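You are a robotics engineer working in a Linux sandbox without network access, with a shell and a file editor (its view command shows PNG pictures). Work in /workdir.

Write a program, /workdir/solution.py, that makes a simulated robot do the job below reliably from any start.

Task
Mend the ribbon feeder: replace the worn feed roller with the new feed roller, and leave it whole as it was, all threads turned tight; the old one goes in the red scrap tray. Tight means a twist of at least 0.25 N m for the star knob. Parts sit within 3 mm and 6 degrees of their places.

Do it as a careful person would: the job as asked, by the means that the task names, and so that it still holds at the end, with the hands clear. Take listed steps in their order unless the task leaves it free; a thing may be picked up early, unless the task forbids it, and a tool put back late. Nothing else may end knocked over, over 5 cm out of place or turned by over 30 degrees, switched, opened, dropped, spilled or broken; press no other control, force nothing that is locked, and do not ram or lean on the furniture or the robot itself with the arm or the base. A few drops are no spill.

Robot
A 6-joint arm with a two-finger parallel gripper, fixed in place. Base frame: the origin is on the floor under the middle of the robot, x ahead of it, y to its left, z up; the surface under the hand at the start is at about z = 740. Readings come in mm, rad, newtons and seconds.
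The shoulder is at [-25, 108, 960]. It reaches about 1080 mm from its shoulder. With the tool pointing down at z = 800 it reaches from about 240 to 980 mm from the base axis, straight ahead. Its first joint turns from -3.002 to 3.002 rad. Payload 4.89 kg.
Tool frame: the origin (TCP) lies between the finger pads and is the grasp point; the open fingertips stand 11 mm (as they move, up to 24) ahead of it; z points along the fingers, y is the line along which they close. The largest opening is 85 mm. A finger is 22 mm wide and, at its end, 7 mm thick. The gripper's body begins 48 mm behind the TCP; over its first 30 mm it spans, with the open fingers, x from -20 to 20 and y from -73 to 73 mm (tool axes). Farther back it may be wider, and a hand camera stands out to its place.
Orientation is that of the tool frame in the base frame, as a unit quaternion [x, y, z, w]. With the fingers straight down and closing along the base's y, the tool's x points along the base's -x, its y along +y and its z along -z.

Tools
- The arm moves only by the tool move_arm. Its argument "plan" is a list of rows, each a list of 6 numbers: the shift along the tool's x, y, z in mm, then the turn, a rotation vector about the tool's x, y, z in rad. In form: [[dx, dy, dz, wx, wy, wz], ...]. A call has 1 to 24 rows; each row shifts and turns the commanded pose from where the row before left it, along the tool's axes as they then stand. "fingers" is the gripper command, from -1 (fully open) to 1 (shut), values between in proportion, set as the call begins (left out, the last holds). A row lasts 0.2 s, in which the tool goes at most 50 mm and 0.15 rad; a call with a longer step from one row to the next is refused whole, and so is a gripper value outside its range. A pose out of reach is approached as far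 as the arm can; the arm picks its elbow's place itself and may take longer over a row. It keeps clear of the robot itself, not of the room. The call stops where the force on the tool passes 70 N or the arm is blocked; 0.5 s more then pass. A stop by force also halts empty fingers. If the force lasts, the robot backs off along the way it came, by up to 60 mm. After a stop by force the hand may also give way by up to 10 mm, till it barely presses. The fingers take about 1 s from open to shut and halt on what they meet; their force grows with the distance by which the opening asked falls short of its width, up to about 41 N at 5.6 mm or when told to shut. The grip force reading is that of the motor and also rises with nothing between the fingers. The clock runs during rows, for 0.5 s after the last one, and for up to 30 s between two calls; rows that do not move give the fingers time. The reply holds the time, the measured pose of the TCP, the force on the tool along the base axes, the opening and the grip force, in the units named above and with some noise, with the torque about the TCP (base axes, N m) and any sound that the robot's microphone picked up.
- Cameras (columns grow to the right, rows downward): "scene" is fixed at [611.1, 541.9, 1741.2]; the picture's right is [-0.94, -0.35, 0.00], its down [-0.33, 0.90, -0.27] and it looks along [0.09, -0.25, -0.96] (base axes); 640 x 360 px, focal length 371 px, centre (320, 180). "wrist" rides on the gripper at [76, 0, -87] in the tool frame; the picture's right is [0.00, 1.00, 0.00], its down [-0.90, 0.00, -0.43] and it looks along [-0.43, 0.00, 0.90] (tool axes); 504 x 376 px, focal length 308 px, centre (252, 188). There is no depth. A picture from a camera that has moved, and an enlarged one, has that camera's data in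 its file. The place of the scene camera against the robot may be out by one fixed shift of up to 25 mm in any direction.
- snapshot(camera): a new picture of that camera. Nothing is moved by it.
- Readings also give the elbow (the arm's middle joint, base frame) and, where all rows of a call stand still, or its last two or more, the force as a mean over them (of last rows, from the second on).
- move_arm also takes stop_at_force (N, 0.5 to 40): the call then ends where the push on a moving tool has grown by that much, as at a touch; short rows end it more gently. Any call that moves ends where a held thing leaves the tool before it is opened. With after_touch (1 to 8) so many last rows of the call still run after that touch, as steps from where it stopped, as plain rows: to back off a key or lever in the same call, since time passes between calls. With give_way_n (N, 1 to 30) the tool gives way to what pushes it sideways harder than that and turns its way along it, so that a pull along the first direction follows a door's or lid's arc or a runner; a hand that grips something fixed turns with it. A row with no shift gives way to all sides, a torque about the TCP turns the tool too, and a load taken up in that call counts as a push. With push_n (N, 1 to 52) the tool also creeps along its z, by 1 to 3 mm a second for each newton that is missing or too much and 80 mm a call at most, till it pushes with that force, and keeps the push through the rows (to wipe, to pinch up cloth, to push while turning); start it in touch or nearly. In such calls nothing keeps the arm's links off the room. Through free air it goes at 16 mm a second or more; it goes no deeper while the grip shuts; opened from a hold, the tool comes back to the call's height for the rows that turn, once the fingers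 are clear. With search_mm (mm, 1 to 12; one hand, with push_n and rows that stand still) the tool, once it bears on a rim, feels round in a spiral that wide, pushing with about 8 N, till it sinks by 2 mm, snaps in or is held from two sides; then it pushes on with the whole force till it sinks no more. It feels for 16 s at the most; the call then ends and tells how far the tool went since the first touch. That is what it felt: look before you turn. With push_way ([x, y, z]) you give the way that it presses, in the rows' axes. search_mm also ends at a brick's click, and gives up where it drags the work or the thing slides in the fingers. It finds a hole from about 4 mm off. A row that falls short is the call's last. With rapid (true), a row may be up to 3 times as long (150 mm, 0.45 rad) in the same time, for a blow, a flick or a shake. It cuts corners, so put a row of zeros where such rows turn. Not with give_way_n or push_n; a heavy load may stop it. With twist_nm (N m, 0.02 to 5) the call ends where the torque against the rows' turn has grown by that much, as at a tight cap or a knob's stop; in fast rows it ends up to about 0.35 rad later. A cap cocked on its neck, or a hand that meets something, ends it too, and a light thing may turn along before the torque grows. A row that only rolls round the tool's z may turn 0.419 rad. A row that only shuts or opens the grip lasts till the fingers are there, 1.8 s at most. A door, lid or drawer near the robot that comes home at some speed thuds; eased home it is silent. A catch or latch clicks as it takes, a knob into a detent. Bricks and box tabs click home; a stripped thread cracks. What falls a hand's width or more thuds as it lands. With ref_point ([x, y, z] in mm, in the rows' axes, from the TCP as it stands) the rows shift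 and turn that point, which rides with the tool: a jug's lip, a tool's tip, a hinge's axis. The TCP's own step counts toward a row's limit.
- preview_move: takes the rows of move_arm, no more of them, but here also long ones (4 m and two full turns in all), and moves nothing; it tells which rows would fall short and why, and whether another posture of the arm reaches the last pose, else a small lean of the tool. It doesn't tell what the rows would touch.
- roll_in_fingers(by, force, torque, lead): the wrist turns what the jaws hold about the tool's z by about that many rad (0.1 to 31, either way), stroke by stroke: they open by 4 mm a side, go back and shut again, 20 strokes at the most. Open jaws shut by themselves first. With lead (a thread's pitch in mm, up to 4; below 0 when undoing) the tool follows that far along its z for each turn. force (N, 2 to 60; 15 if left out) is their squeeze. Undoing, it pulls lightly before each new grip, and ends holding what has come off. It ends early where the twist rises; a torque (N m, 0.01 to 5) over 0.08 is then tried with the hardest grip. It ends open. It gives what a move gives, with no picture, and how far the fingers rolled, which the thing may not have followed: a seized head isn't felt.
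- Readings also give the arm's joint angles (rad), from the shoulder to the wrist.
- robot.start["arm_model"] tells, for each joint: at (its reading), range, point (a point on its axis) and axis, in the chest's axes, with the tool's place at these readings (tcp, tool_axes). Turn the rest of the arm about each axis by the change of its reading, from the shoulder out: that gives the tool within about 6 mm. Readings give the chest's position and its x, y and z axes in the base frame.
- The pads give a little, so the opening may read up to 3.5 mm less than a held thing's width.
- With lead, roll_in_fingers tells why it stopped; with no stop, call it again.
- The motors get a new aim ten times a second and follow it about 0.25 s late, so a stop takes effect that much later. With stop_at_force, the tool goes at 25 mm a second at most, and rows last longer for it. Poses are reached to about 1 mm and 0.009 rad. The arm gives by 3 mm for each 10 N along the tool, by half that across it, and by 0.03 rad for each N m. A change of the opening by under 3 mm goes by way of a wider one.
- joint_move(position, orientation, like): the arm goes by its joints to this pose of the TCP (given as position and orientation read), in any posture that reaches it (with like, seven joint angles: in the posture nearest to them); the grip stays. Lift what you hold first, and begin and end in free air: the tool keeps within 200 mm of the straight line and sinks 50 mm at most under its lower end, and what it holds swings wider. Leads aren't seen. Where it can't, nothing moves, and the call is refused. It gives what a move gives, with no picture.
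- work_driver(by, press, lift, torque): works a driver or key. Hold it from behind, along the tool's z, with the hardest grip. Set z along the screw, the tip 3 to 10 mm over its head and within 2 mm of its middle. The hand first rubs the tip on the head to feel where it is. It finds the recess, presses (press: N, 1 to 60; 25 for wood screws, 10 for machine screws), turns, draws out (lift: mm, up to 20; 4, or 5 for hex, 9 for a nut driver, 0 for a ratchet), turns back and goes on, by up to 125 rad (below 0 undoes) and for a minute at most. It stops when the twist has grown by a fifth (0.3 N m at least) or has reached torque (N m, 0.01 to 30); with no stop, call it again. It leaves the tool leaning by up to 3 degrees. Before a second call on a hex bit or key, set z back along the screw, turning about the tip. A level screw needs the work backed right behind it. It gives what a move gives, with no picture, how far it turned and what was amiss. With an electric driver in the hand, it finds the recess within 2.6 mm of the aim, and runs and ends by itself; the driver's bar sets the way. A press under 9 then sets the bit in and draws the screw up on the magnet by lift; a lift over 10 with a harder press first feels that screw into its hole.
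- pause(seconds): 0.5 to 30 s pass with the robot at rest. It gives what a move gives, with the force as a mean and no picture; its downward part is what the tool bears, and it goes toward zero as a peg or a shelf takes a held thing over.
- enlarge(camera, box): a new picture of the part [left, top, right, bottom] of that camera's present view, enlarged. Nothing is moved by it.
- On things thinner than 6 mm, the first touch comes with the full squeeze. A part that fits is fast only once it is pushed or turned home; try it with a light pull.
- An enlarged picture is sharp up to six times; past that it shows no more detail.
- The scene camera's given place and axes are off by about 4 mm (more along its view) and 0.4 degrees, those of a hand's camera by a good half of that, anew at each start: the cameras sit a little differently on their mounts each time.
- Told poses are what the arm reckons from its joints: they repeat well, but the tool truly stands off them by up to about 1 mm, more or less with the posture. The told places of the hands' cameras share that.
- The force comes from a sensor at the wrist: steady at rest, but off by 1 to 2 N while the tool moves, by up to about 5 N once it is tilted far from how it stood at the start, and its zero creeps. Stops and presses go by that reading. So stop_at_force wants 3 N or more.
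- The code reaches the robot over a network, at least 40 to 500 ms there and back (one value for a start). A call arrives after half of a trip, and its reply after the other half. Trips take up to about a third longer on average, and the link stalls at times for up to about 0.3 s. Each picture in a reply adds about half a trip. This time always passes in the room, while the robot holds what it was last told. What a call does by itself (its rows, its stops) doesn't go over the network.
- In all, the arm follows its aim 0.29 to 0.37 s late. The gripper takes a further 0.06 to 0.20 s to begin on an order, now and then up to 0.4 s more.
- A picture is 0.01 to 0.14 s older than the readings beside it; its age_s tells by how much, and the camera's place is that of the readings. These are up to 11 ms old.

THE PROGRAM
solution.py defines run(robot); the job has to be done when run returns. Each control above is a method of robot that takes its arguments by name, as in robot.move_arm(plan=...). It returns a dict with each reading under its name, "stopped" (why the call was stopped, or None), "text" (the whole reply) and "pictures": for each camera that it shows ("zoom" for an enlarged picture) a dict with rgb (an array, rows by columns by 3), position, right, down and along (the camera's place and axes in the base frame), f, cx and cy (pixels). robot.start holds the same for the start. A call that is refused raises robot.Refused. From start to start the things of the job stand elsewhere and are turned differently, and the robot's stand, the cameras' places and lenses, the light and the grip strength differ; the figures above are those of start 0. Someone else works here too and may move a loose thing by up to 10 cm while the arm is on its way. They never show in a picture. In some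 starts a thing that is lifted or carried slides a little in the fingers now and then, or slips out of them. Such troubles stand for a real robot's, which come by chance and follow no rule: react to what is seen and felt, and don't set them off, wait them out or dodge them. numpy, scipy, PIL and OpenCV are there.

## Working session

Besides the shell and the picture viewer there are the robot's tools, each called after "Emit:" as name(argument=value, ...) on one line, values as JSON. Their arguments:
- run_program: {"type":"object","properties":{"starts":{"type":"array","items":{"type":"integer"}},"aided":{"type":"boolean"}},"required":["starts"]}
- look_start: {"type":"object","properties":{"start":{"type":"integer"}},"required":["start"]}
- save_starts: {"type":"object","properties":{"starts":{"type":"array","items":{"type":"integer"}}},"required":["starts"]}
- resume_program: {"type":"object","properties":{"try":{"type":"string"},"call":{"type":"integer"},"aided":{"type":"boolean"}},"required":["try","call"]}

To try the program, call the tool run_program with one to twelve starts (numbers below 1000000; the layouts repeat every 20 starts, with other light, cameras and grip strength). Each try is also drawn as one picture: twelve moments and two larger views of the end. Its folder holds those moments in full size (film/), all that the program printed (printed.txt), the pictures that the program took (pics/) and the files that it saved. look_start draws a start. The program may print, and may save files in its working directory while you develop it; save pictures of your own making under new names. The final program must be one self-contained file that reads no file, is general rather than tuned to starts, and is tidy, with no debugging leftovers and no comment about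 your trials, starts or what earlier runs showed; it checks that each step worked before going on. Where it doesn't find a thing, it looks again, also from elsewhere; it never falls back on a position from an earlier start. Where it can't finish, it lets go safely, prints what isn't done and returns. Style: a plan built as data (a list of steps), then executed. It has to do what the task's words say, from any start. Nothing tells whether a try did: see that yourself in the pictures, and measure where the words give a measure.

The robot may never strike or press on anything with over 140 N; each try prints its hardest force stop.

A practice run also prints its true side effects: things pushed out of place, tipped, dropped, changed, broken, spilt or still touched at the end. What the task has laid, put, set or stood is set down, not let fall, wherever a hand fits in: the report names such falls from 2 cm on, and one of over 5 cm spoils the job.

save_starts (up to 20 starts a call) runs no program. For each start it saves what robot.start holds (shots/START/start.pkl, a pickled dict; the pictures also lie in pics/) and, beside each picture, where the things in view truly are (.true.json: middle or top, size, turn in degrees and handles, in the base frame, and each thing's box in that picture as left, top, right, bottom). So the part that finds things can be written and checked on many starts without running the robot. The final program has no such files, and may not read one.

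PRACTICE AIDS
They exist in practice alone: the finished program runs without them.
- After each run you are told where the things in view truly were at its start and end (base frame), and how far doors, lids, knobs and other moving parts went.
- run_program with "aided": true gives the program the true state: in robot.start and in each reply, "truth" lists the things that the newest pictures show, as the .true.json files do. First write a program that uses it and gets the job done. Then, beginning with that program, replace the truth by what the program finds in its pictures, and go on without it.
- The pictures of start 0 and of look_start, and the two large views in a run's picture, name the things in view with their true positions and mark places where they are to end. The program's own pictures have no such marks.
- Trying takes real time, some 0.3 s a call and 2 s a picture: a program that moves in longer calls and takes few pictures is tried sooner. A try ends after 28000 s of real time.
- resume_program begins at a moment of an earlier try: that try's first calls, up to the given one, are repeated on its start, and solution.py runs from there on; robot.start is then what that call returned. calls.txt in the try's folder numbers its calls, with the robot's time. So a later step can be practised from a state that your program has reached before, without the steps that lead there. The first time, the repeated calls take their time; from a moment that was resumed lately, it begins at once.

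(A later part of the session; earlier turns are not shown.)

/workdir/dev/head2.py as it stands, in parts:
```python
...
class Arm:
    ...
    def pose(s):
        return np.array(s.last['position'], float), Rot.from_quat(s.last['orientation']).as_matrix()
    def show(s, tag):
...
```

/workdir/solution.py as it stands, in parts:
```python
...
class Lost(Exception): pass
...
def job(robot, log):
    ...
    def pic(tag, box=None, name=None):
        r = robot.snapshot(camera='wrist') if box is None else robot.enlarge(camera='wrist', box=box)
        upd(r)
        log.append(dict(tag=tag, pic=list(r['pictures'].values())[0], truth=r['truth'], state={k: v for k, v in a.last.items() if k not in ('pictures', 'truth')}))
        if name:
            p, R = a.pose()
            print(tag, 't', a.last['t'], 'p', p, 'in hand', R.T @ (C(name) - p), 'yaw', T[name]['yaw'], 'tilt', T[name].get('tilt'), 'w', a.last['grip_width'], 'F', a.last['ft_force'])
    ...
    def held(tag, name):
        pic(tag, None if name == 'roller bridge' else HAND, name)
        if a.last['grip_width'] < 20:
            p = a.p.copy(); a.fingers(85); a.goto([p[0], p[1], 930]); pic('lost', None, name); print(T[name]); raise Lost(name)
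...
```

```bash
cd /workdir; ls runs/011_start3; cut -c1-140 runs/011_start3/printed.txt | head -48;  grep -h "new \|worn" runs/011_start0/printed.txt runs/011_start1/printed.txt | cut -c1-140
```

```text
calls.txt
film
film.png
log.pkl
pics
printed.txt
solution.py
knob on t 23.4 p [729.7 310.1 880. ] in hand [ 0.51 -0.23 61.  ] yaw -90.0 tilt 0 w 85.0 F [-0.3, 0.1, -0.1]
knob between t 29.4 p [729.2 311.4 837.5] in hand [ 0.6   1.37 18.51] yaw -90.0 tilt 0 w 55.4 F [0.5, 0.2, 0.7]
knob gripped t 31.3 p [729.1 310.1 838.1] in hand [ 0.89  0.06 19.1 ] yaw -90.0 tilt 0 w 38.2 F [0.1, -6.5, 1.1]
undo [0.26, 0.16, 0.01]
undo [-0.08, 0.12, -0.1]
undo [-0.09, 0.04, -0.01]
undo [0.13, 0.08, -0.13]
pull 6 [732.3, 309.3, 840.9] [5.8, -8.5, -6.6]
pull 7 [732.4, 309.0, 841.2] [7.5, -7.9, -7.6]
pull 8 [731.9, 309.2, 842.1] [2.5, -8.7, -5.6]
pull 9 [732.5, 309.1, 842.0] [6.9, -8.2, -10.0]
pull 10 [730.5, 312.7, 846.9] [0.3, -0.6, -0.4]
knob lifted t 177.8 p [730.7 312.3 861.3] in hand [-3.21 -0.41 16.29] yaw 95.0 tilt 0 w 33.5 F [0.4, -0.8, -1.0]
knob carried t 180.7 p [600.9 302.8 861. ] in hand [-2.14 -0.27 16.01] yaw 35.0 tilt 0 w 33.5 F [0.8, -0.5, -0.1]
knob low t 182.5 p [600.8 302.5 780.7] in hand [-3.43 -0.47 16.71] yaw 35.0 tilt 0 w 33.5 F [0.1, -0.1, -0.3]
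knob set t 185.8 p [600.5 303.7 769.4] in hand [-2.29  0.32 16.41] yaw 35.0 tilt 0 w 60.1 F [0.5, -0.3, 0.5]
bridge1 above t 189.6 p [726.5 371.3 879.8] in hand [ 1.14 -3.32 79.81] yaw -90.0 tilt 0 w 60.1 F [0.2, -0.4, 0.1]
bridge1 near t 192.5 p [727.2 371.4 858.8] in hand [ 1.38 -2.56 58.81] yaw -90.0 tilt 0 w 55.4 F [0.4, -0.1, 0.8]
bridge1 between t 195.2 p [727.4 371.3 818.6] in hand [ 1.38 -2.48 18.61] yaw -90.0 tilt 0 w 55.4 F [0.5, 0.1, 0.6]
bridge1 gripped t 197.2 p [730.  370.9 819.5] in hand [ 0.87  0.16 19.5 ] yaw -89.0 tilt 0 w 30.4 F [6.0, 0.3, 0.4]
bridge1 lifted t 199.3 p [727.9 371.6 849.7] in hand [ 0.52 -0.1  19.7 ] yaw -88.0 tilt 0 w 30.0 F [0.1, -0.1, -2.3]
bridge1 carried t 201.5 p [596.  436.1 850.1] in hand [ 0.02 -0.03 20.1 ] yaw -88.0 tilt 0 w 30.0 F [0.4, -0.4, -2.0]
bridge1 low t 203.2 p [596.2 436.  774.6] in hand [-0.09  0.17 19.6 ] yaw -88.0 tilt 0 w 30.0 F [0.3, 0.0, -1.1]
bridge1 set t 206.5 p [596.4 436.  765.6] in hand [-0.03 -0.6  19.6 ] yaw -88.0 tilt 0 w 55.4 F [0.3, 0.3, 0.1]
worn above t 210.3 p [728.3 387.7 880.1] in hand [  0.46  -1.98 107.1 ] yaw -90.0 tilt 0 w 55.4 F [-0.1, 0.0, -0.1]
worn near t 213.3 p [728.1 387.8 822.7] in hand [ 0.71 -2.02 49.7 ] yaw -90.0 tilt 0 w 66.3 F [0.2, -0.7, 0.5]
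worn between t 216.1 p [729.2 388.1 783.1] in hand [ 1.09 -0.8  10.1 ] yaw -90.0 tilt 0 w 66.3 F [0.8, -0.4, -0.4]
worn gripped t 218.7 p [729.4 388.3 783.6] in hand [ 1.27  0.45 10.6 ] yaw -89.0 tilt 0 w 48.8 F [3.6, 1.1, 1.8]
worn lifted t 221.8 p [728.8 388.4 849.8] in hand [ 1.37 -0.16 10.8 ] yaw -89.0 tilt 0 w 48.8 F [0.5, -0.7, -1.6]
worn carried t 224.5 p [691.8 655.2 849.4] in hand [ 1.18 -0.17 10.4 ] yaw -89.0 tilt 0 w 48.8 F [-0.1, 0.0, -1.0]
worn low t 226.1 p [693.7 655.9 809.9] in hand [ 1.89 -0.24 10.9 ] yaw -89.0 tilt 0 w 48.8 F [0.1, -0.6, -0.6]
worn low t 226.1 p [693.7 655.9 809.9] in hand [ 1.89 -0.24 10.9 ] yaw -89.0 tilt 0 w 48.8 F [0.1, -0.6, -0.6]
tray after t 232.6 p [693.9 654.  888.4] in hand [  0.53   0.81 127.4 ] yaw -89.0 tilt 0 w 65.9 F [-0.3, -0.4, -0.4]
new above t 237.4 p [748.1 176.3 868.8] in hand [  0.07   1.57 111.8 ] yaw -179.0 tilt 0 w 65.9 F [0.7, -0.2, -0.1]
new near t 240.9 p [748.3 176.4 799.3] in hand [-0.38  1.53 42.29] yaw -179.0 tilt 0 w 67.9 F [0.4, -0.4, 0.1]
new between t 243.6 p [748.4 177.2 759.7] in hand [0.19 1.42 2.69] yaw -179.0 tilt 0 w 67.9 F [0.0, 0.0, 0.3]
new gripped t 246.2 p [748.3 177.2 761. ] in hand [0.22 0.31 4.  ] yaw -179.0 tilt 0 w 49.9 F [0.5, -0.1, 2.0]
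new lifted t 247.9 p [747.8 176.5 841.7] in hand [ 0.52 -0.19  4.7 ] yaw -179.0 tilt 0 w 49.9 F [-0.1, -0.4, -2.0]
new carried t 250.4 p [728.9 386.5 837.9] in hand [ 0.52 -0.08  3.9 ] yaw -179.0 tilt 0 w 49.9 F [-0.2, -0.4, -0.9]
new carried t 252.0 p [729.3 386.5 838.6] in hand [0.52 0.32 4.6 ] yaw -179.0 tilt 0 w 49.9 F [-0.1, -0.2, -0.9]
new seated t 256.0 p [729.6 387.1 777.2] in hand [0.12 0.61 4.2 ] yaw -179.0 tilt 0 w 49.9 F [0.5, -0.3, 1.2]
new after t 259.4 p [729.5 387.  879.6] in hand [  0.6   0.8 106.6] yaw -179.0 tilt 0 w 65.9 F [0.0, 0.0, -0.6]
bridge2 above t 262.8 p [595.7 435.1 879.7] in hand [ -1.23  -1.34 133.7 ] yaw -88.0 tilt 0 w 65.9 F [0.6, -0.3, 0.5]
bridge2 near t 266.1 p [596.2 435.  804.2] in hand [-1.22 -0.92 58.19] yaw -88.0 tilt 0 w 55.4 F [0.8, -1.0, 0.2]
bridge2 between t 268.9 p [596.4 435.1 764.6] in hand [-0.96 -0.66 18.6 ] yaw -88.0 tilt 0 w 55.4 F [-0.2, 0.1, 0.0]
bridge2 gripped t 271.0 p [596.3 435.1 764.8] in hand [-0.99  0.24 18.8 ] yaw -88.0 tilt 0 w 30.0 F [-0.6, 0.2, 1.5]
bridge2 lifted t 272.8 p [596.  434.9 849.2] in hand [-1.1   0.01 19.2 ] yaw -88.0 tilt 0 w 30.0 F [0.3, -0.1, -1.9]
bridge2 carried t 274.9 p [729.8 369.9 848. ] in hand [-1.13 -0.12 19.  ] yaw -90.0 tilt 0 w 30.0 F [-0.3, 0.0, -0.9]
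worn above t 222.5 p [778.2 287.2 880.1] in hand [ -0.05  -1.8  107.1 ] yaw -90.0 tilt 0 w 55.2 F [0.0, -0.7, 1.0]
worn near t 225.8 p [778.9 287.5 823.3] in hand [ 0.38 -1.09 50.3 ] yaw -90.0 tilt 0 w 66.4 F [-0.2, -0.5, 0.2]
worn between t 228.7 p [779.4 287.6 783.2] in hand [ 0.58 -0.59 10.2 ] yaw -90.0 tilt 0 w 66.4 F [-0.3, -0.8, 0.3]
worn gripped t 231.5 p [779.6 287.6 783.4] in hand [ 1.56  0.66 10.4 ] yaw -89.0 tilt 0 w 48.8 F [2.4, 1.1, -0.2]
worn lifted t 234.8 p [779.5 287.7 850.2] in hand [ 1.66  0.56 11.2 ] yaw -89.0 tilt 0 w 48.8 F [-0.6, 0.0, -0.5]
worn carried t 238.4 p [745.2 554.8 849.4] in hand [ 0.77  0.22 10.4 ] yaw -89.0 tilt 0 w 48.8 F [-0.1, -0.7, -0.7]
worn low t 241.1 p [745.3 554.9 810. ] in hand [ 0.86  0.32 11.  ] yaw -89.0 tilt 0 w 48.8 F [-0.2, -1.0, -0.1]
worn low t 241.1 p [745.3 554.9 810. ] in hand [ 0.86  0.32 11.  ] yaw -89.0 tilt 0 w 48.8 F [-0.2, -1.0, -0.1]
new above t 253.2 p [701.9  84.7 879.4] in hand [ -0.15   1.38 122.41] yaw 159.0 tilt 0 w 66.0 F [0.1, 0.0, 0.5]
new near t 256.9 p [701.9  84.9 808.2] in hand [ 0.02  2.04 51.19] yaw 159.0 tilt 0 w 68.4 F [-0.1, -0.3, 0.6]
new between t 259.8 p [702.   85.1 768.9] in hand [ 0.11  2.03 11.89] yaw 159.0 tilt 0 w 68.4 F [0.4, 0.5, 0.6]
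new gripped t 262.4 p [701.9  85.1 769.1] in hand [ 0.15 -0.08 12.1 ] yaw 159.0 tilt 0 w 49.6 F [-0.7, -0.1, 1.0]
new lifted t 264.5 p [701.7  85.  849.5] in hand [ 0.05 -0.28 11.5 ] yaw 159.0 tilt 0 w 49.6 F [-0.5, -1.0, -0.8]
new carried t 267.2 p [779.6 288.1 844.8] in hand [ 0.14  0.62 11.8 ] yaw 159.0 tilt 0 w 49.6 F [0.4, 0.1, -0.7]
new carried t 268.8 p [779.6 287.8 844.9] in hand [-0.16  0.61 11.9 ] yaw 159.0 tilt 0 w 49.6 F [0.3, -0.3, -1.6]
new seated t 270.9 p [780.  287.1 833.9] in hand [ 0.08  0.02 11.9 ] yaw 159.0 tilt 0 w 49.6 F [1.1, -4.0, -3.1]
new after t 274.3 p [779.9 287.8 882. ] in hand [  0.8    0.22 109.  ] yaw 170.0 tilt 0 w 66.0 F [0.3, -0.7, -0.4]
worn above t 186.5 p [678.3 337.6 880.2] in hand [  0.5   -1.53 107.2 ] yaw -90.0 tilt 0 w 55.1 F [-0.4, 0.1, -0.4]
worn near t 189.0 p [678.5 337.8 823.1] in hand [ 0.62 -1.41 50.11] yaw -90.0 tilt 0 w 66.3 F [0.0, 0.4, 0.4]
worn between t 191.4 p [678.5 338.  783.2] in hand [ 1.   -1.48 10.2 ] yaw -90.0 tilt 0 w 66.3 F [-0.5, -0.1, 0.3]
worn gripped t 193.6 p [679.4 337.9 783.7] in hand [ 1.9  -0.51 10.71] yaw -89.0 tilt 0 w 48.9 F [3.2, 1.9, 1.0]
worn lifted t 196.4 p [677.7 337.8 849.6] in hand [ 1.79 -0.21 10.6 ] yaw -89.0 tilt 0 w 48.9 F [-0.4, 0.0, -1.6]
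worn carried t 198.7 p [642.  605.  848.9] in hand [ 1.98  0.09 10.9 ] yaw -89.0 tilt 0 w 48.9 F [-0.1, -0.4, -0.9]
worn low t 199.9 p [643.  605.6 809.5] in hand [ 1.58  0.08 10.5 ] yaw -89.0 tilt 0 w 48.9 F [-0.4, -0.1, -0.8]
worn low t 199.9 p [643.  605.6 809.5] in hand [ 1.58  0.08 10.5 ] yaw -89.0 tilt 0 w 48.9 F [-0.4, -0.1, -0.8]
new above t 209.9 p [720.3 150.  880.5] in hand [  0.96   2.67 123.49] yaw -37.0 tilt 0 w 66.0 F [-0.2, 0.0, -0.4]
new near t 213.0 p [720.2 150.3 809.2] in hand [ 1.19  2.29 52.2 ] yaw -37.0 tilt 0 w 68.4 F [-0.2, 0.0, -0.3]
new between t 215.4 p [719.4 150.6 769.1] in hand [ 1.56  1.44 12.1 ] yaw -37.0 tilt 0 w 68.4 F [-0.4, -0.2, 0.3]
new gripped t 217.6 p [719.5 150.5 769.3] in hand [ 1.46  0.53 12.3 ] yaw -37.0 tilt 0 w 48.9 F [0.1, -0.5, -0.2]
new lifted t 219.0 p [719.7 150.3 849.7] in hand [ 2.27 -0.26 11.71] yaw -37.0 tilt 0 w 48.9 F [-0.4, 0.1, -1.5]
new carried t 221.1 p [680.  338.2 844.8] in hand [ 2.17  0.02 11.81] yaw -37.0 tilt 0 w 48.9 F [0.0, -0.2, -1.3]
new carried t 222.3 p [679.7 340.5 844.8] in hand [ 1.46  0.71 12.8 ] yaw -37.0 tilt 0 w 48.9 F [-0.3, -0.8, -0.9]
new seated t 223.8 p [679.9 340.5 837.2] in hand [ 1.47 -0.09 12.2 ] yaw -37.0 tilt 0 w 48.9 F [-0.4, 0.1, 0.1]
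new after t 226.3 p [680.  337.2 879.7] in hand [-10.9    2.01  61.68] yaw -26.0 tilt 40 w 66.0 F [-0.3, -0.2, -0.5]
```

```bash
cd /workdir; cat > dev/show.py <<'EOF'
import sys, pickle
from PIL import Image, ImageDraw
def sheet(items, out='/tmp/s.png', cols=4, scale=1.0):
    ims=[(t, Image.fromarray(a)) for t,a in items]
    ims=[(t, i.resize((int(i.width*scale), int(i.height*scale)), Image.LANCZOS) if scale!=1 else i) for t,i in ims]
    w=max(i.width for _,i in ims); h=max(i.height for _,i in ims)
    W=Image.new('RGB',(w*cols,h*((len(ims)+cols-1)//cols)))
    for k,(t,i) in enumerate(ims):
        W.paste(i,((k%cols)*w,(k//cols)*h)); ImageDraw.Draw(W).text(((k%cols)*w+3,(k//cols)*h+3),t,fill=(255,255,0))
    W.save(out)
EOF
python3 - <<'EOF'
import sys,pickle; sys.path.insert(0,'dev')
from show import sheet
it=[]
for s in (0,9,19):
    L=pickle.load(open(f'runs/011_start{s}/log.pkl','rb'))
    it+=[(f"{s} {l['tag']}",l['pic']['rgb']) for l in L[:8]]
sheet(it,cols=4,scale=0.8)
EOF
```

```text
(no output)
```

View /tmp/s.png

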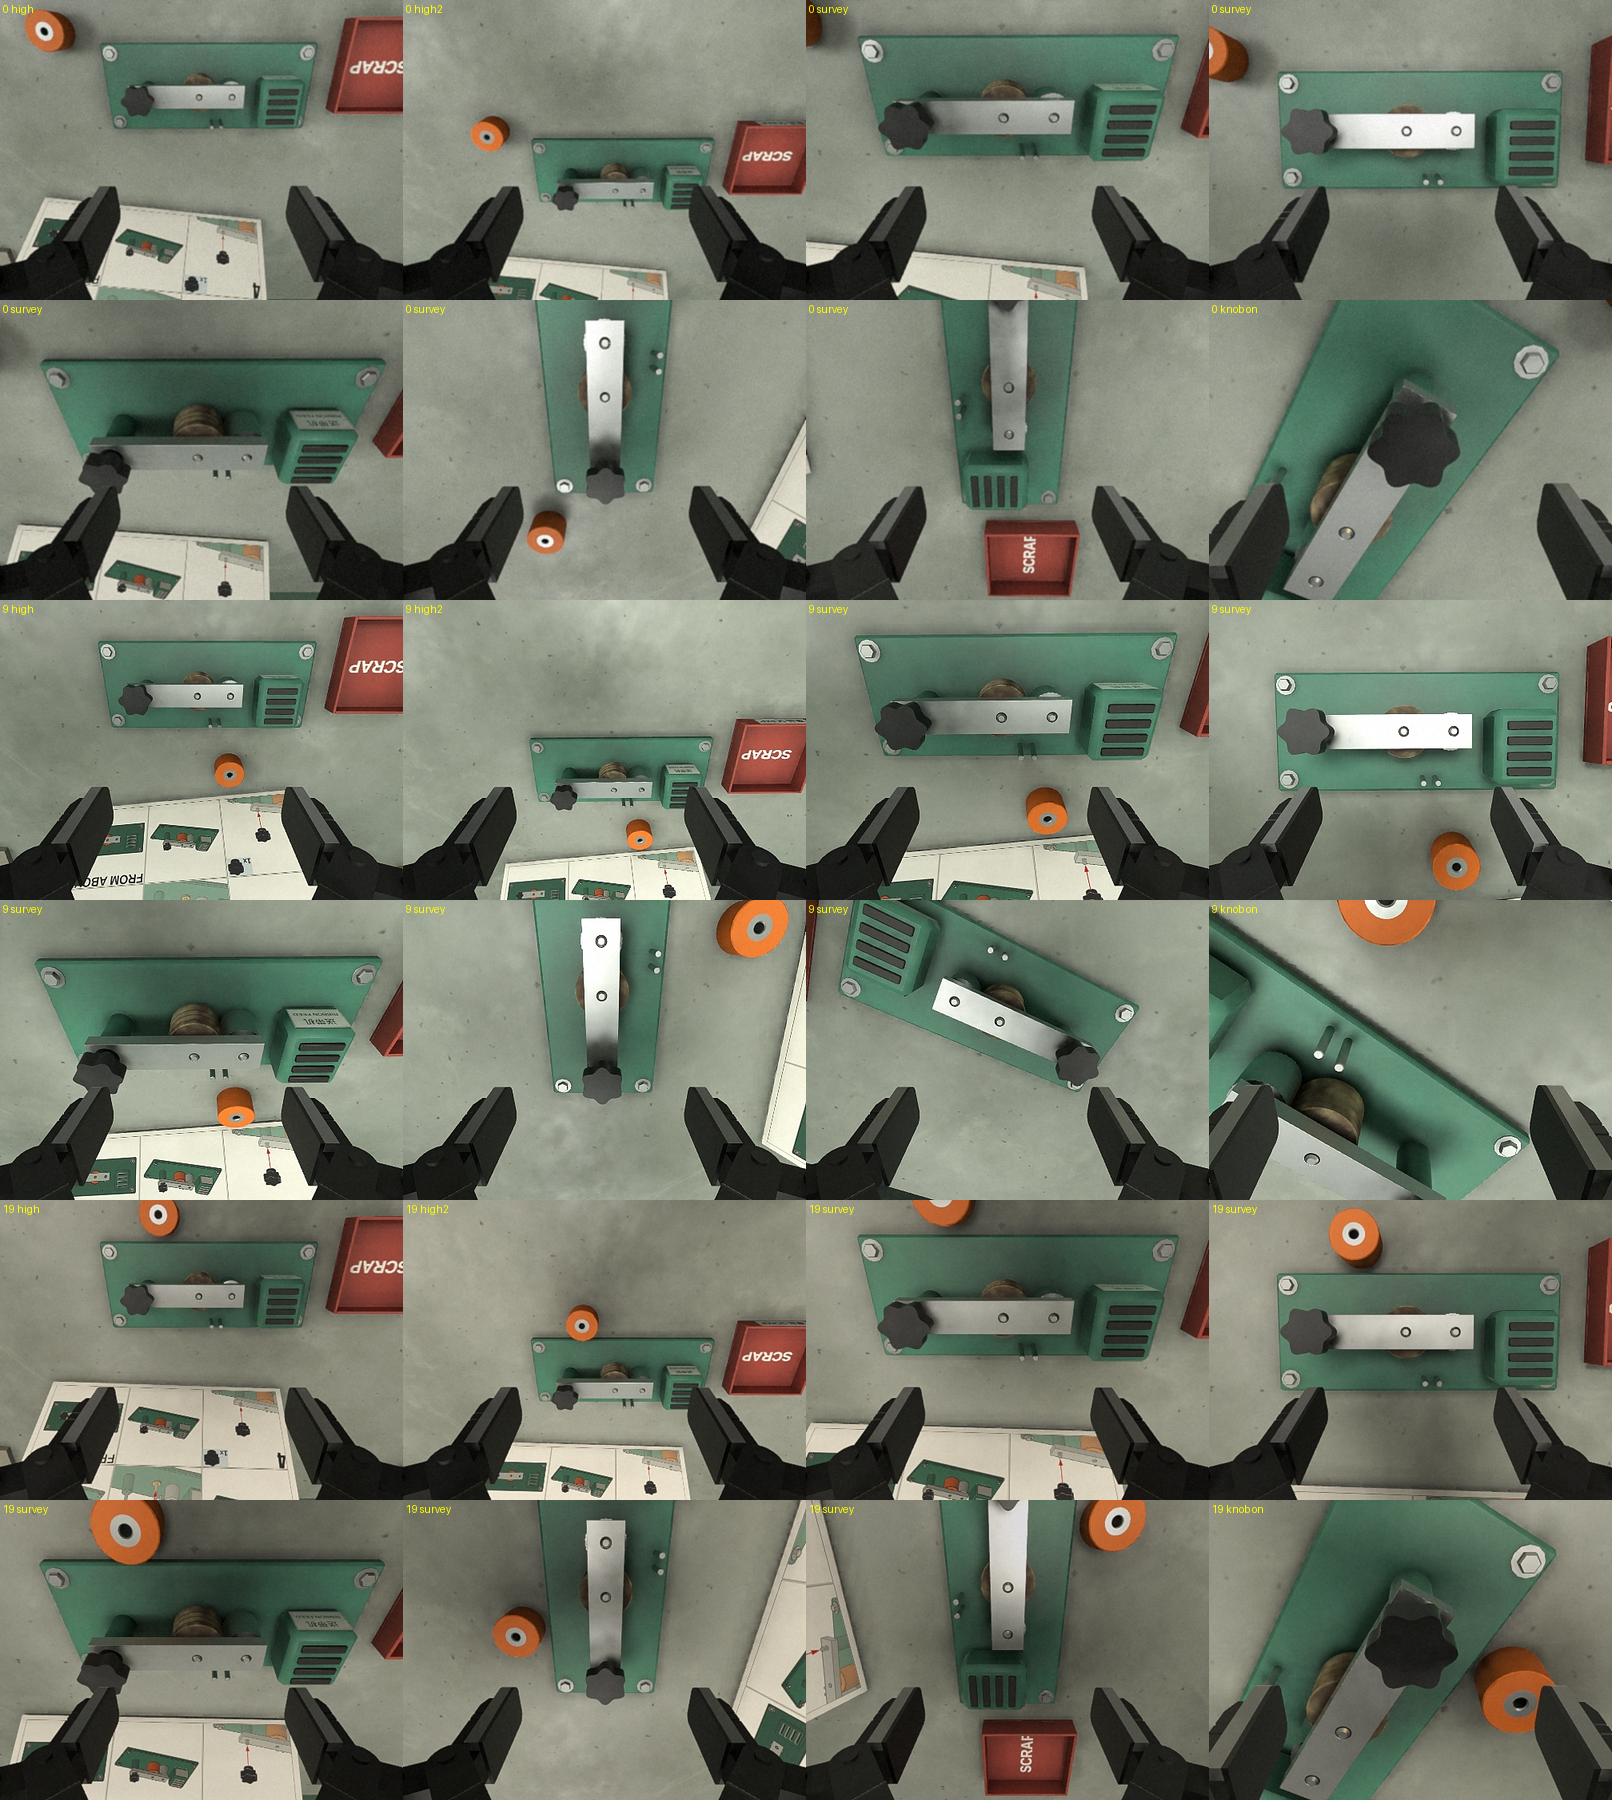

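```bash
cd /workdir; cat > dev/util.py <<'EOF'
import json, pickle, numpy as np, cv2
from PIL import Image
def load(path):
    c = json.load(open(path.replace('.png', '.json')))
    c = {k: np.array(v) if isinstance(v, list) else v for k, v in c.items()}
    c['rgb'] = np.array(Image.open(path).convert('RGB')); return c
def proj(c, P):
    d = np.asarray(P, float) - c['position']; z = d @ c['along']
    return np.stack([c['cx'] + c['f'] * (d @ c['right']) / z, c['cy'] + c['f'] * (d @ c['down']) / z], -1)
def ray(c, u, v, z):
    d = c['along'] + (u - c['cx']) / c['f'] * c['right'] + (v - c['cy']) / c['f'] * c['down']
    return c['position'] + d * (z - c['position'][2]) / d[2]
def rect(c, o, z, us, vs, res=4):
    U, V = np.meshgrid(np.arange(us[0], us[1], 1 / res), np.arange(vs[0], vs[1], 1 / res))
    P = np.stack([o[0] + V, o[1] + U, U * 0 + z], -1)
    q = proj(c, P).astype(np.float32) - .5
    im = cv2.remap(c['rgb'], q[..., 0], q[..., 1], cv2.INTER_CUBIC)
    for u in range(int(np.ceil(us[0] / 10) * 10), us[1], 10):
        for v in range(int(np.ceil(vs[0] / 10) * 10), vs[1], 10):
            cv2.circle(im, (int((u - us[0]) * res), int((v - vs[0]) * res)), 2 if u % 50 == 0 and v % 50 == 0 else 1, (255, 0, 0) if u or v else (0,0,255), -1)
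    return im
EOF
python3 - <<'EOF'
import sys,pickle; sys.path.insert(0,'dev')
from show import sheet; from util import *
a=load('runs/003_start5/pics/009_wrist.png'); b=load('runs/003_start5/pics/005_wrist.png')
L=pickle.load(open('runs/011_start9/log.pkl','rb'))
o=(680,370)
sheet([('z750',rect(a,o,750,(-130,170),(-75,75),3)),('z750',rect(b,o,750,(-130,170),(-75,75),3)),('z795',rect(a,o,795,(-130,170),(-75,75),3)),('z795',rect(b,o,795,(-130,170),(-75,75),3))],cols=2)
EOF
```

```text
(no output)
```

View /tmp/s.png

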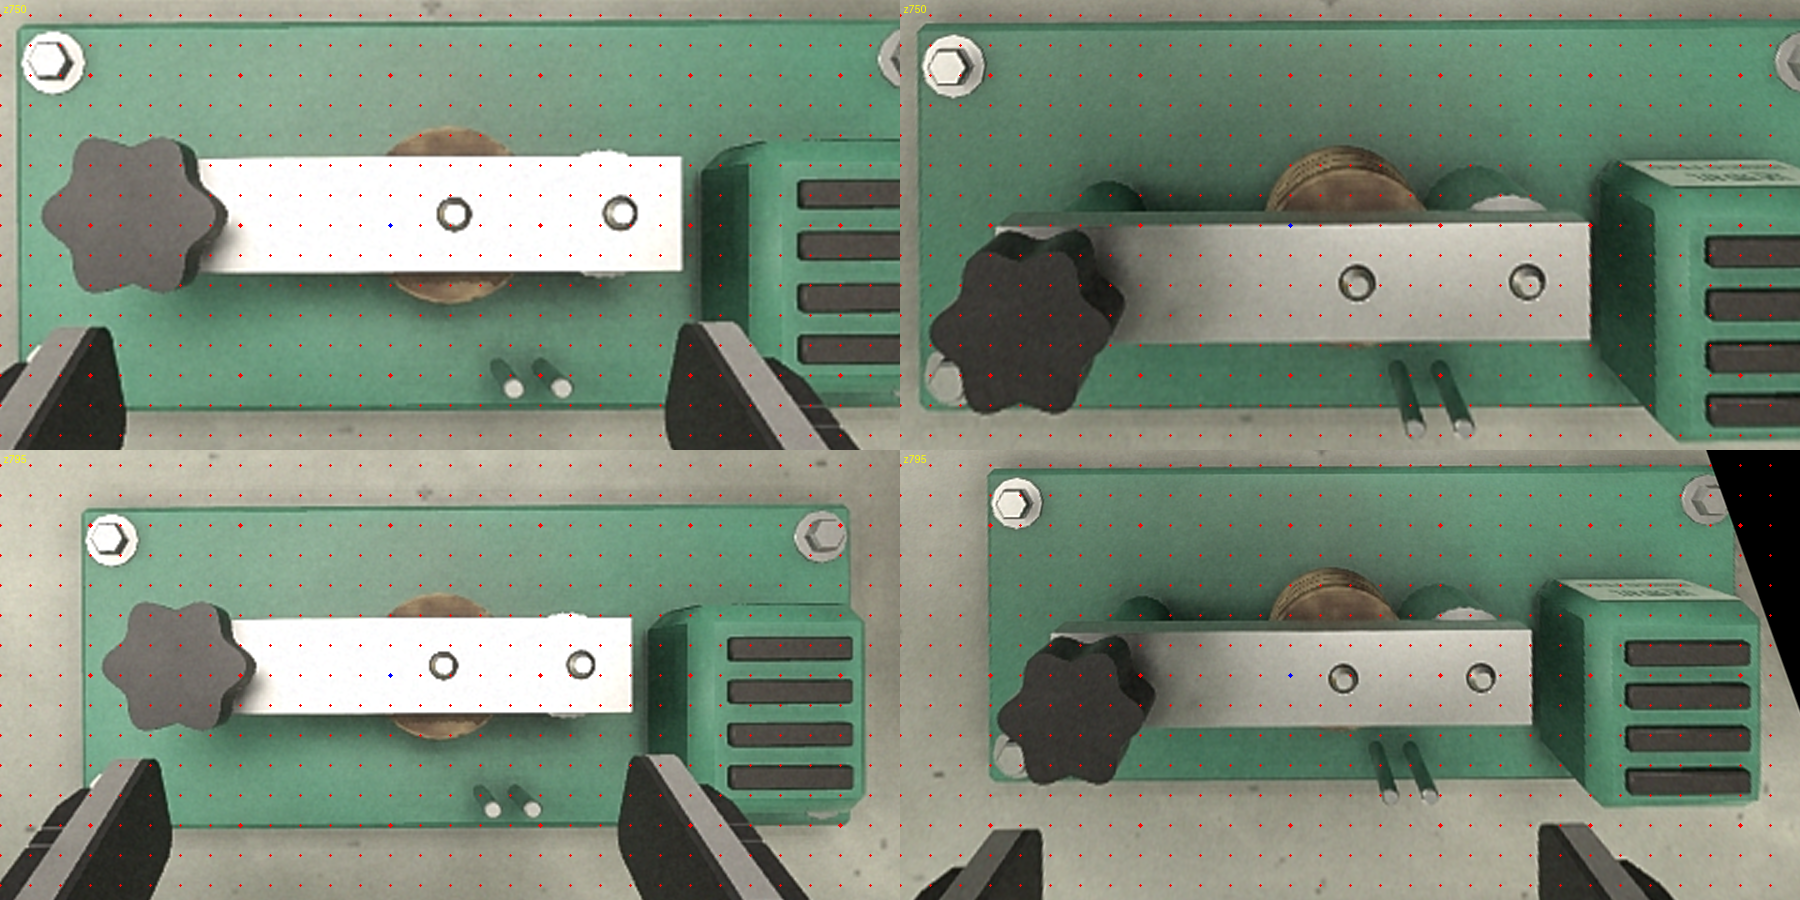

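```bash
cd /workdir; cat > dev/v0.py <<'EOF'
import numpy as np, cv2
from scipy.spatial.transform import Rotation

GREEN, RED, LIGHT = np.array([-1., 1, 0]), np.array([1., -1, 0]), np.array([.33, .34, .33])
def turn(w): return Rotation.from_rotvec(w).as_matrix()
def spin(a): return turn([0, 0, a])
def unit(v): return v / np.maximum(np.linalg.norm(v, axis=-1, keepdims=True), 1e-9)

class View:
    def __init__(s, pic):
        s.rgb = pic['rgb']; s.f = pic['f']; s.c = np.array([pic['cx'], pic['cy']])
        s.R0 = Rotation.from_matrix(np.column_stack([pic['right'], pic['down'], pic['along']])).as_matrix(); s.t0 = np.array(pic['position'], float)
        s.soft = cv2.GaussianBlur(s.rgb.astype(np.float32), (0, 0), 0.7)
        s.mount(np.zeros(6))
    def mount(s, m):
        s.R, s.t = s.R0 @ turn(m[3:6]), s.t0 + s.R0 @ m[:3]
    def project(s, P):
        d = (P - s.t) @ s.R
        return s.c + s.f * d[..., :2] / d[..., 2:]
    def sample(s, q):
        q = (q - 0.5).astype(np.float32)
        return cv2.remap(s.soft, q[..., 0], q[..., 1], cv2.INTER_CUBIC, borderMode=cv2.BORDER_REPLICATE)

def silhouette(V, eye, step):
    mid = V.mean(0); w = unit(mid - eye); a = unit(np.cross(w, [.31, .83, .17])); b = np.cross(w, a)
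    d = V - eye; q = np.column_stack([d @ a, d @ b]) / (d @ w)[:, None]
    idx = cv2.convexHull((q * 1000).astype(np.float32), returnPoints=False).ravel()
    return idx
def along_hull(V, idx, fr):
    A, B = V[idx], V[np.roll(idx, -1)]
    k, t = fr
    P = A[k] + (B - A)[k] * t[:, None]
    return P, unit(B - A)[k], P - V.mean(0)
def fractions(V, idx, step):
    L = np.linalg.norm(V[np.roll(idx, -1)] - V[idx], axis=1); c = np.r_[0, np.cumsum(L)]
    s = np.arange(step / 2, c[-1], step); k = np.searchsorted(c, s) - 1
    return k, (s - c[k]) / L[k]
def box(lo, hi): return np.array([[x, y, z] for x in (lo[0], hi[0]) for y in (lo[1], hi[1]) for z in (lo[2], hi[2])], float)
def disc(x, y, z, r, n=32):
    a = np.arange(n) * 2 * np.pi / n
    return np.column_stack([x + r * np.cos(a), y + r * np.sin(a), np.full(n, float(z))])
def hidden(P, eye, lo, hi):
    d = eye - P; d[np.abs(d) < 1e-9] = 1e-9
    a, b = (np.array(lo) - P) / d, (np.array(hi) - P) / d
    t0, t1 = np.minimum(a, b).max(1), np.maximum(a, b).min(1)
    return (t0 < t1) & (t1 > 0.01) & (t0 < 1)
def search(view, q, n, cue, reach):
    s = np.arange(-reach - 2, reach + 2.01, 0.5)
    t = np.column_stack([-n[:, 1], n[:, 0]])
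    prof = sum(view.sample(q[:, None] + s[None, :, None] * n[:, None] + k * t[:, None]) for k in (-1, 0, 1)) / 3
    g = (prof[:, 3:] - prof[:, :-3]); s = (s[3:] + s[:-3]) / 2
    signed = np.linalg.norm(cue, axis=1) > 0
    e = np.where(signed[:, None], -np.einsum('nkc,nc->nk', g, cue), np.linalg.norm(g, axis=2) / 1.7)
    peak = (e[:, 1:-1] >= e[:, :-2]) & (e[:, 1:-1] > e[:, 2:])
    k = np.argmax(np.where(peak, e[:, 1:-1], 0) * np.exp(-0.5 * (s[1:-1] / (reach * 0.8)) ** 2), axis=1) + 1
    i = np.arange(len(q)); a, b, c = e[i, k - 1], e[i, k], e[i, k + 1]
    off = s[k] + 0.25 * np.clip((a - c) / np.minimum(a - 2 * b + c, -1e-6), -1, 1)
    return off, np.where(peak[i, k - 1], b, 0)
EOF
cat > dev/fitdims.py <<'EOF'
import sys,pickle; sys.path.insert(0,'dev')
from v0 import *; from show import sheet
from scipy.optimize import least_squares
np.set_printoptions(precision=2,suppress=True,linewidth=200)
D0=dict(x0=-125,x1=185,hw=65,h=12,ch=1.5,wx0=-113,wx1=173,wy=53,wr=10.3,wz=13.5,sx0=111,sx1=151,sy=8,sp=14,sw=4,sz=60)
names=list(D0)
def bodies(d):
    ch=d['ch']
    plate=np.vstack([box([d['x0'],-d['hw']+ch,ch],[d['x1'],d['hw']-ch,d['h']-ch]),box([d['x0']+ch,-d['hw'],ch],[d['x1']-ch,d['hw'],d['h']-ch]),box([d['x0']+ch,-d['hw']+ch,0],[d['x1']-ch,d['hw']-ch,d['h']])])
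    B=[(plate,GREEN,4)]
    for x in (d['wx0'],d['wx1']):
        for y in (-d['wy'],d['wy']): B.append((disc(x,y,d['wz'],d['wr']),-GREEN,2))
    for k in range(4):
        y=d['sy']-k*d['sp']; B.append((box([d['sx0'],y-d['sw'],d['sz']-1],[d['sx1'],y+d['sw'],d['sz']]),-GREEN,3))
    return B
OCC=[([-78,-17,52],[78,17,68]),([-82,-20,66],[-38,20,94]),([100,-50,10],[166,24,56])]
sets=[]
for s in (0,1,3,9,13,19):
    L=pickle.load(open(f'runs/011_start{s}/log.pkl','rb'))
    b=[t for t in L[0]['truth'] if t['name']=='roller bridge'][0]['centre']
    sets.append(dict(s=s,b=np.array([b[0],b[1],740.]),views=[(View(l['pic']),l['state']) for l in L[:8]]))
def unpack(x):
    return dict(zip(names,x[:len(names)])), x[len(names):].reshape(-1,10)
x=np.r_[[D0[n] for n in names],np.zeros(10*len(sets))]
def pose(S,p): return spin(np.pi/2+p[9]), S['b']+p[6:9]
for it,reach in enumerate((8,6,4,3,2,2)):
    d,ps=unpack(x); obs=[]
    for S,p in zip(sets,ps):
        R,t=pose(S,p)
        for v,st in S['views']:
            v.mount(p[:6]); eye=(v.t-t)@R; spec=[]; Ps=[];Ts=[];Os=[];cs=[]
            for V,cue,step in bodies(d):
                idx=silhouette(V,eye,step); fr=fractions(V,idx,step); P,T,O=along_hull(V,idx,fr); spec.append((idx,fr)); Ps.append(P);Ts.append(T);Os.append(O);cs.append(np.tile(cue,(len(P),1)))
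            P,T,O,cue=map(np.vstack,(Ps,Ts,Os,cs)); W=P@R.T+t
            q=v.project(W); tt=unit(v.project(W+.1*T@R.T)-q); n=np.column_stack([-tt[:,1],tt[:,0]]); n*=np.sign(((v.project(W+.01*O@R.T)-q)*n).sum(1))[:,None]
            ok=(q>6).all(1)&(q<[498,370]).all(1)
            for lo,hi in OCC: ok&=~hidden(P,eye,lo,hi)
            Rt=Rotation.from_quat(st['orientation']).as_matrix(); tp=np.array(st['position'])
            for sg in (1,-1):
                Q=((W-tp)@Rt)*[1,sg,1]; e=((v.t-tp)@Rt)*[1,sg,1]
                ok&=~hidden(Q,e,[-13,40,-60],[13,62,14])&~hidden(Q,e,[-22,40,-60],[22,85,-18])
            off,st_=search(v,q,n,cue,reach); ok&=st_>6
            obs.append((S,v,spec,ok,q+n*off[:,None],n))
    def res(x):
        d,ps=unpack(x); B=bodies(d); out=[]
        for S,v,spec,ok,q,n in obs:
            p=ps[[id(z) for z in sets].index(id(S))]; R,t=pose(S,p); v.mount(p[:6])
            P=np.vstack([along_hull(V,*sp)[0] for (V,_,_),sp in zip(B,spec)])
            out.append(((v.project(P@R.T+t)-q)*n).sum(1)[ok])
        pri=np.r_[(ps/[2.5,2.5,2.5,.005,.005,.005,.5,.5,.3,.002]).ravel()*0.3,(d['ch']-1.5)*3]
        return np.r_[np.concatenate(out),pri]
    r=least_squares(res,x,loss='soft_l1',f_scale=0.3,x_scale=np.r_[np.ones(len(names)),np.tile([1,1,1,.003,.003,.003,1,1,1,.003],len(sets))],max_nfev=6); x=r.x
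    print(it,len(r.fun),np.median(np.abs(r.fun)),{k:round(float(v),2) for k,v in unpack(x)[0].items()})
print(unpack(x)[1]*[1,1,1,57.3,57.3,57.3,1,1,1,57.3])
it=[]
for S,v,spec,ok,q,n in obs[:8]:
    im=cv2.resize(v.rgb,None,fx=1,fy=1)
    for a in q[ok]: im[int(a[1]),int(a[0])]=(255,0,255)
    it.append(('',im))
sheet(it)
EOF
time python3 dev/fitdims.py
```

```text
0 13890 1.0650189639820735 {'x0': -124.75, 'x1': 184.76, 'hw': 63.97, 'h': 11.45, 'ch': 2.32, 'wx0': -112.26, 'wx1': 172.33, 'wy': 51.96, 'wr': 10.02, 'wz': 12.63, 'sx0': 110.9, 'sx1': 150.71, 'sy': 6.41, 'sp': 15.25, 'sw': 4.05, 'sz': 59.58}
1 13808 0.38704999290116915 {'x0': -124.79, 'x1': 184.51, 'hw': 64.64, 'h': 11.66, 'ch': 2.74, 'wx0': -111.13, 'wx1': 171.19, 'wy': 50.96, 'wr': 10.31, 'wz': 11.62, 'sx0': 110.58, 'sx1': 150.23, 'sy': 5.11, 'sp': 13.96, 'sw': 3.85, 'sz': 59.29}
2 13962 0.2046951691871572 {'x0': -124.76, 'x1': 184.6, 'hw': 64.7, 'h': 12.35, 'ch': 3.57, 'wx0': -110.8, 'wx1': 170.75, 'wy': 50.94, 'wr': 10.37, 'wz': 12.06, 'sx0': 110.1, 'sx1': 149.82, 'sy': 5.04, 'sp': 13.98, 'sw': 3.91, 'sz': 59.14}
3 13987 0.1805858846536302 {'x0': -125.29, 'x1': 184.35, 'hw': 64.78, 'h': 11.08, 'ch': 3.2, 'wx0': -111.32, 'wx1': 170.43, 'wy': 50.97, 'wr': 10.37, 'wz': 11.23, 'sx0': 109.76, 'sx1': 149.55, 'sy': 5.05, 'sp': 14.0, 'sw': 3.92, 'sz': 58.31}
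4 13956 0.17717549244760256 {'x0': -125.3, 'x1': 184.36, 'hw': 64.8, 'h': 10.89, 'ch': 3.08, 'wx0': -111.34, 'wx1': 170.45, 'wy': 50.98, 'wr': 10.37, 'wz': 11.15, 'sx0': 109.77, 'sx1': 149.55, 'sy': 5.06, 'sp': 14.0, 'sw': 3.93, 'sz': 58.25}
5 13953 0.17901543540273185 {'x0': -125.31, 'x1': 184.37, 'hw': 64.8, 'h': 10.9, 'ch': 3.1, 'wx0': -111.34, 'wx1': 170.46, 'wy': 50.98, 'wr': 10.37, 'wz': 11.15, 'sx0': 109.77, 'sx1': 149.56, 'sy': 5.06, 'sp': 14.0, 'sw': 3.93, 'sz': 58.24}
[[-0.06  0.82 -3.61  0.1  -0.2   0.17  0.62  1.1   1.94 -0.06]
 [-2.49  1.57 -0.05  0.37  0.06 -0.03  0.42 -0.7   2.07 -0.04]
 [ 0.82  0.18 -0.83 -0.12  0.21  0.04 -0.68 -0.36  1.32 -0.1 ]
 [ 2.08  0.73 -0.75 -0.02  0.01  0.06 -0.08  0.06  0.59  0.13]
 [-1.61  1.48 -0.23 -0.03  0.    0.11  0.42 -0.16  1.18 -0.09]
 [ 0.36 -0.79 -2.76 -0.22 -0.13 -0.12  0.01  0.45  1.15  0.05]]
real	0m32.614s
user	0m35.873s
sys	0m0.543s
```

```bash
cd /workdir; cat > dev/m1.py <<'EOF'
import sys,pickle; sys.path.insert(0,'dev')
from v0 import *; from show import sheet; from util import load, rect
np.set_printoptions(precision=2,suppress=True,linewidth=200)
L=pickle.load(open('runs/011_start3/log.pkl','rb'))
M=np.array([0.82,0.18,-0.83,-0.12/57.3,0.21/57.3,0.04/57.3])
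def cal(pic,M):
    v=View(pic); v.mount(M); return dict(pic,position=v.t,right=v.R[:,0],down=v.R[:,1],along=v.R[:,2])
def get(tag,k=0): return [l for l in L if l['tag']==tag][k]
def C(l,n): return [t for t in l['truth'] if t['name']==n][0]['centre']
it=[]
k=load('runs/008_start5/pics/290_zoom.png')
it.append(('knob top',rect(k,(561,250),766,(-25,25),(-25,25),9)))
it.append(('knob 754',rect(k,(561,250),754,(-25,25),(-25,25),9)))
k=load('runs/008_start5/pics/218_zoom.png')
it.append(('roller',rect(k,(750,77),774,(-28,28),(-28,28),8)))
l=get('bridge2 above'); p=cal(l['pic'],M)
it.append(('bridge',rect(p,C(l,'roller bridge'),753,(-80,-24),(-28,28),8)))
it.append(('bridge',rect(p,C(l,'roller bridge'),753,(10,80),(-28,28),7)))
k=load('runs/008_start5/pics/253_zoom.png')
it.append(('pins806',rect(k,(680,370),806,(0,70),(-10,54),7)))
for t in ('knob2 lifted','knob2 carried'): it.append((t,get(t)['pic']['rgb']))
sheet(it)
k=load('runs/008_start5/pics/290_zoom.png'); im=rect(k,(561,250),766,(-25,25),(-25,25),9)
EOF
python3 dev/m1.py
```

```text
(no output)
```

View /tmp/s.png

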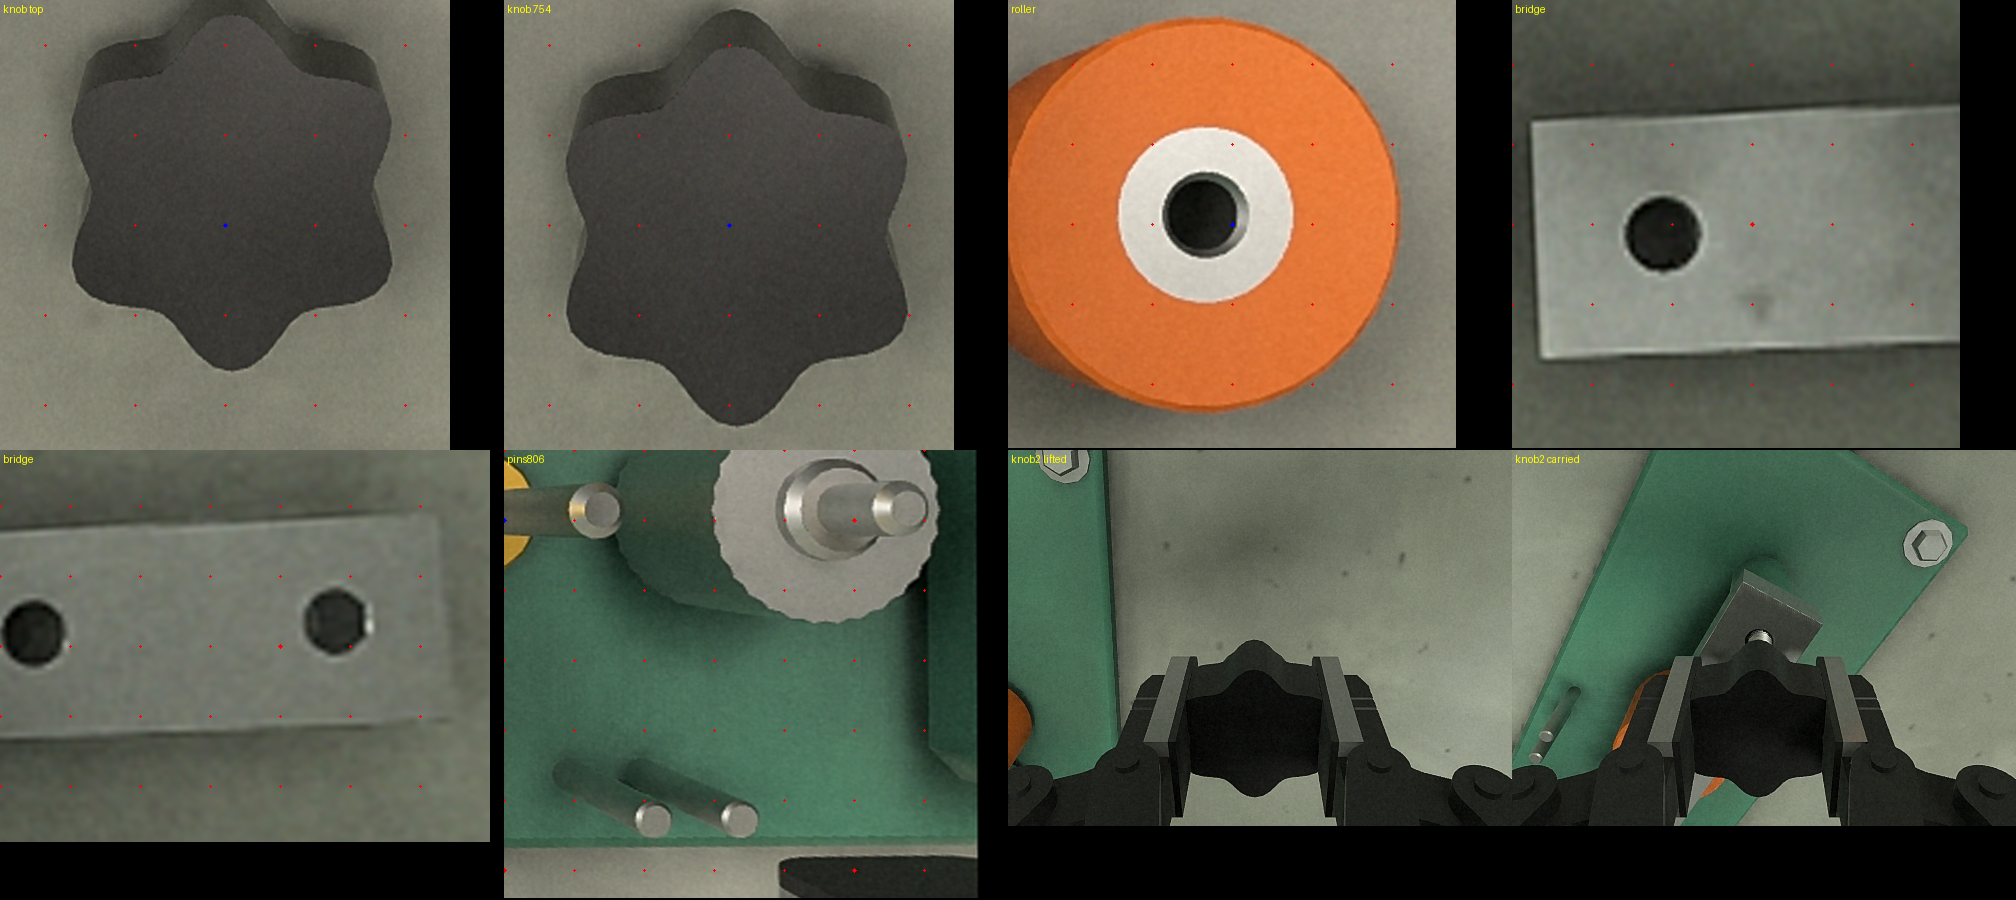

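```bash
cd /workdir; awk '$2>224 && $2<234' runs/011_start3/calls.txt; cat dev/head2.py > solution.py; cat >> solution.py <<'EOF'
def run(robot):
    print(robot.start['text'])
    r = robot.pause(seconds=0.5); print(r['position'], r['ft_force'])
    r = robot.move_arm(plan=[[0,0,-20,0,0,0],[0]*6]); print(r['position'], r['ft_force'])
    for n in (1, 2, 4):
        r = robot.move_arm(plan=[[0,0,32/n,0,0,0]]*n, stop_at_force=4); print(r['position'], r['ft_force'], r['stopped'])
        r = robot.move_arm(plan=[[0,0,-20,0,0,0],[0]*6]); print(r['position'], r['ft_force'])
EOF
```

```text
138 224.5 s move_arm
139 224.7 s snapshot
140 226.1 s move_arm
141 226.3 s snapshot
142 226.6 s enlarge
143 227.9 s move_arm
144 229.7 s move_arm
145 231.1 s move_arm
146 232.6 s move_arm
147 232.8 s snapshot
```

Emit:
resume_program(try="runs/011_start3", call=144, aided=true)

```text
start 3: the program ran to its end; ended at 242 s after 8 calls; force stops 0; side effects: rf worn is still touched; picture: runs/012_start3/film.png
truly, at the start (base frame, mm): new feed roller middle [747.0, 177.0, 757.0], turned -179.0 degrees; roller bridge middle [730.0, 370.0, 800.0], turned -90.0 degrees; star knob middle [730.0, 310.0, 819.0], turned -90.0 degrees; worn feed roller middle [730.0, 387.0, 773.0], turned -90.0 degrees; red scrap tray top [700.0, 655.0, 744.0], turned -90.0 degrees
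truly, at the end (base frame, mm): new feed roller middle [747.0, 177.0, 757.0], turned -179.0 degrees; roller bridge middle [597.0, 436.0, 746.0], turned -88.0 degrees; star knob middle [600.0, 306.0, 753.0], turned 35.0 degrees; worn feed roller middle [694.0, 654.0, 781.0], turned -89.0 degrees; scrap tray middle [700.0, 655.0, 755.0], turned -90.0 degrees; leaflet middle [1078.0, 522.0, 873.0], turned -92.0 degrees
t: 229.7
position: [693.9, 655.3, 771.8]
orientation: [0.716, -0.698, 0.001, 0.0]
ft_force: [0.6, 0.0, 0.5]
ft_torque: [0.05, 0.03, 0.02]
grip_width: 48.8
finger_force: 39.3
joint angles: [0.654, 1.332, 0.0, 0.36, 1.691, 1.573, -0.942]
elbow: [383.1, 256.9, 1061.1]
joints allow a turn about the tool's z of: [4.014, -2.094]
chest position: [0.0, -0.1, 959.9]
chest axes: [[1.0, 0.0, 0.0], [0.0, 1.0, 0.0], [0.0, 0.0, 1.0]]
stopped in row 1: the force on the tool changed by as much as was asked; the commanded pose now lies on the row's line, as far along as the tool got
[693.9, 655.3, 771.8] [0.8, -0.4, 0.1]
[693.9, 655.3, 791.3] [0.5, -0.6, -1.8]
[694.1, 655.7, 771.7] [0.7, 0.1, 1.1] stopped in row 1: the force on the tool changed by as much as was asked; the commanded pose now lies on the row's line, as far along as the tool got
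[694.0, 655.7, 791.1] [-0.2, -0.2, -1.4]
[694.2, 655.5, 771.6] [0.1, -0.2, 0.6] stopped in row 2: the force on the tool changed by as much as was asked; the commanded pose now lies on the row's line, as far along as the tool got
[694.0, 655.6, 791.4] [0.8, -0.7, -0.9]
[694.3, 655.7, 771.6] [0.6, -0.2, 0.7] stopped in row 4: the force on the tool changed by as much as was asked; the commanded pose now lies on the row's line, as far along as the tool got
[694.2, 655.6, 791.2] [-0.3, -0.1, -0.9]
```

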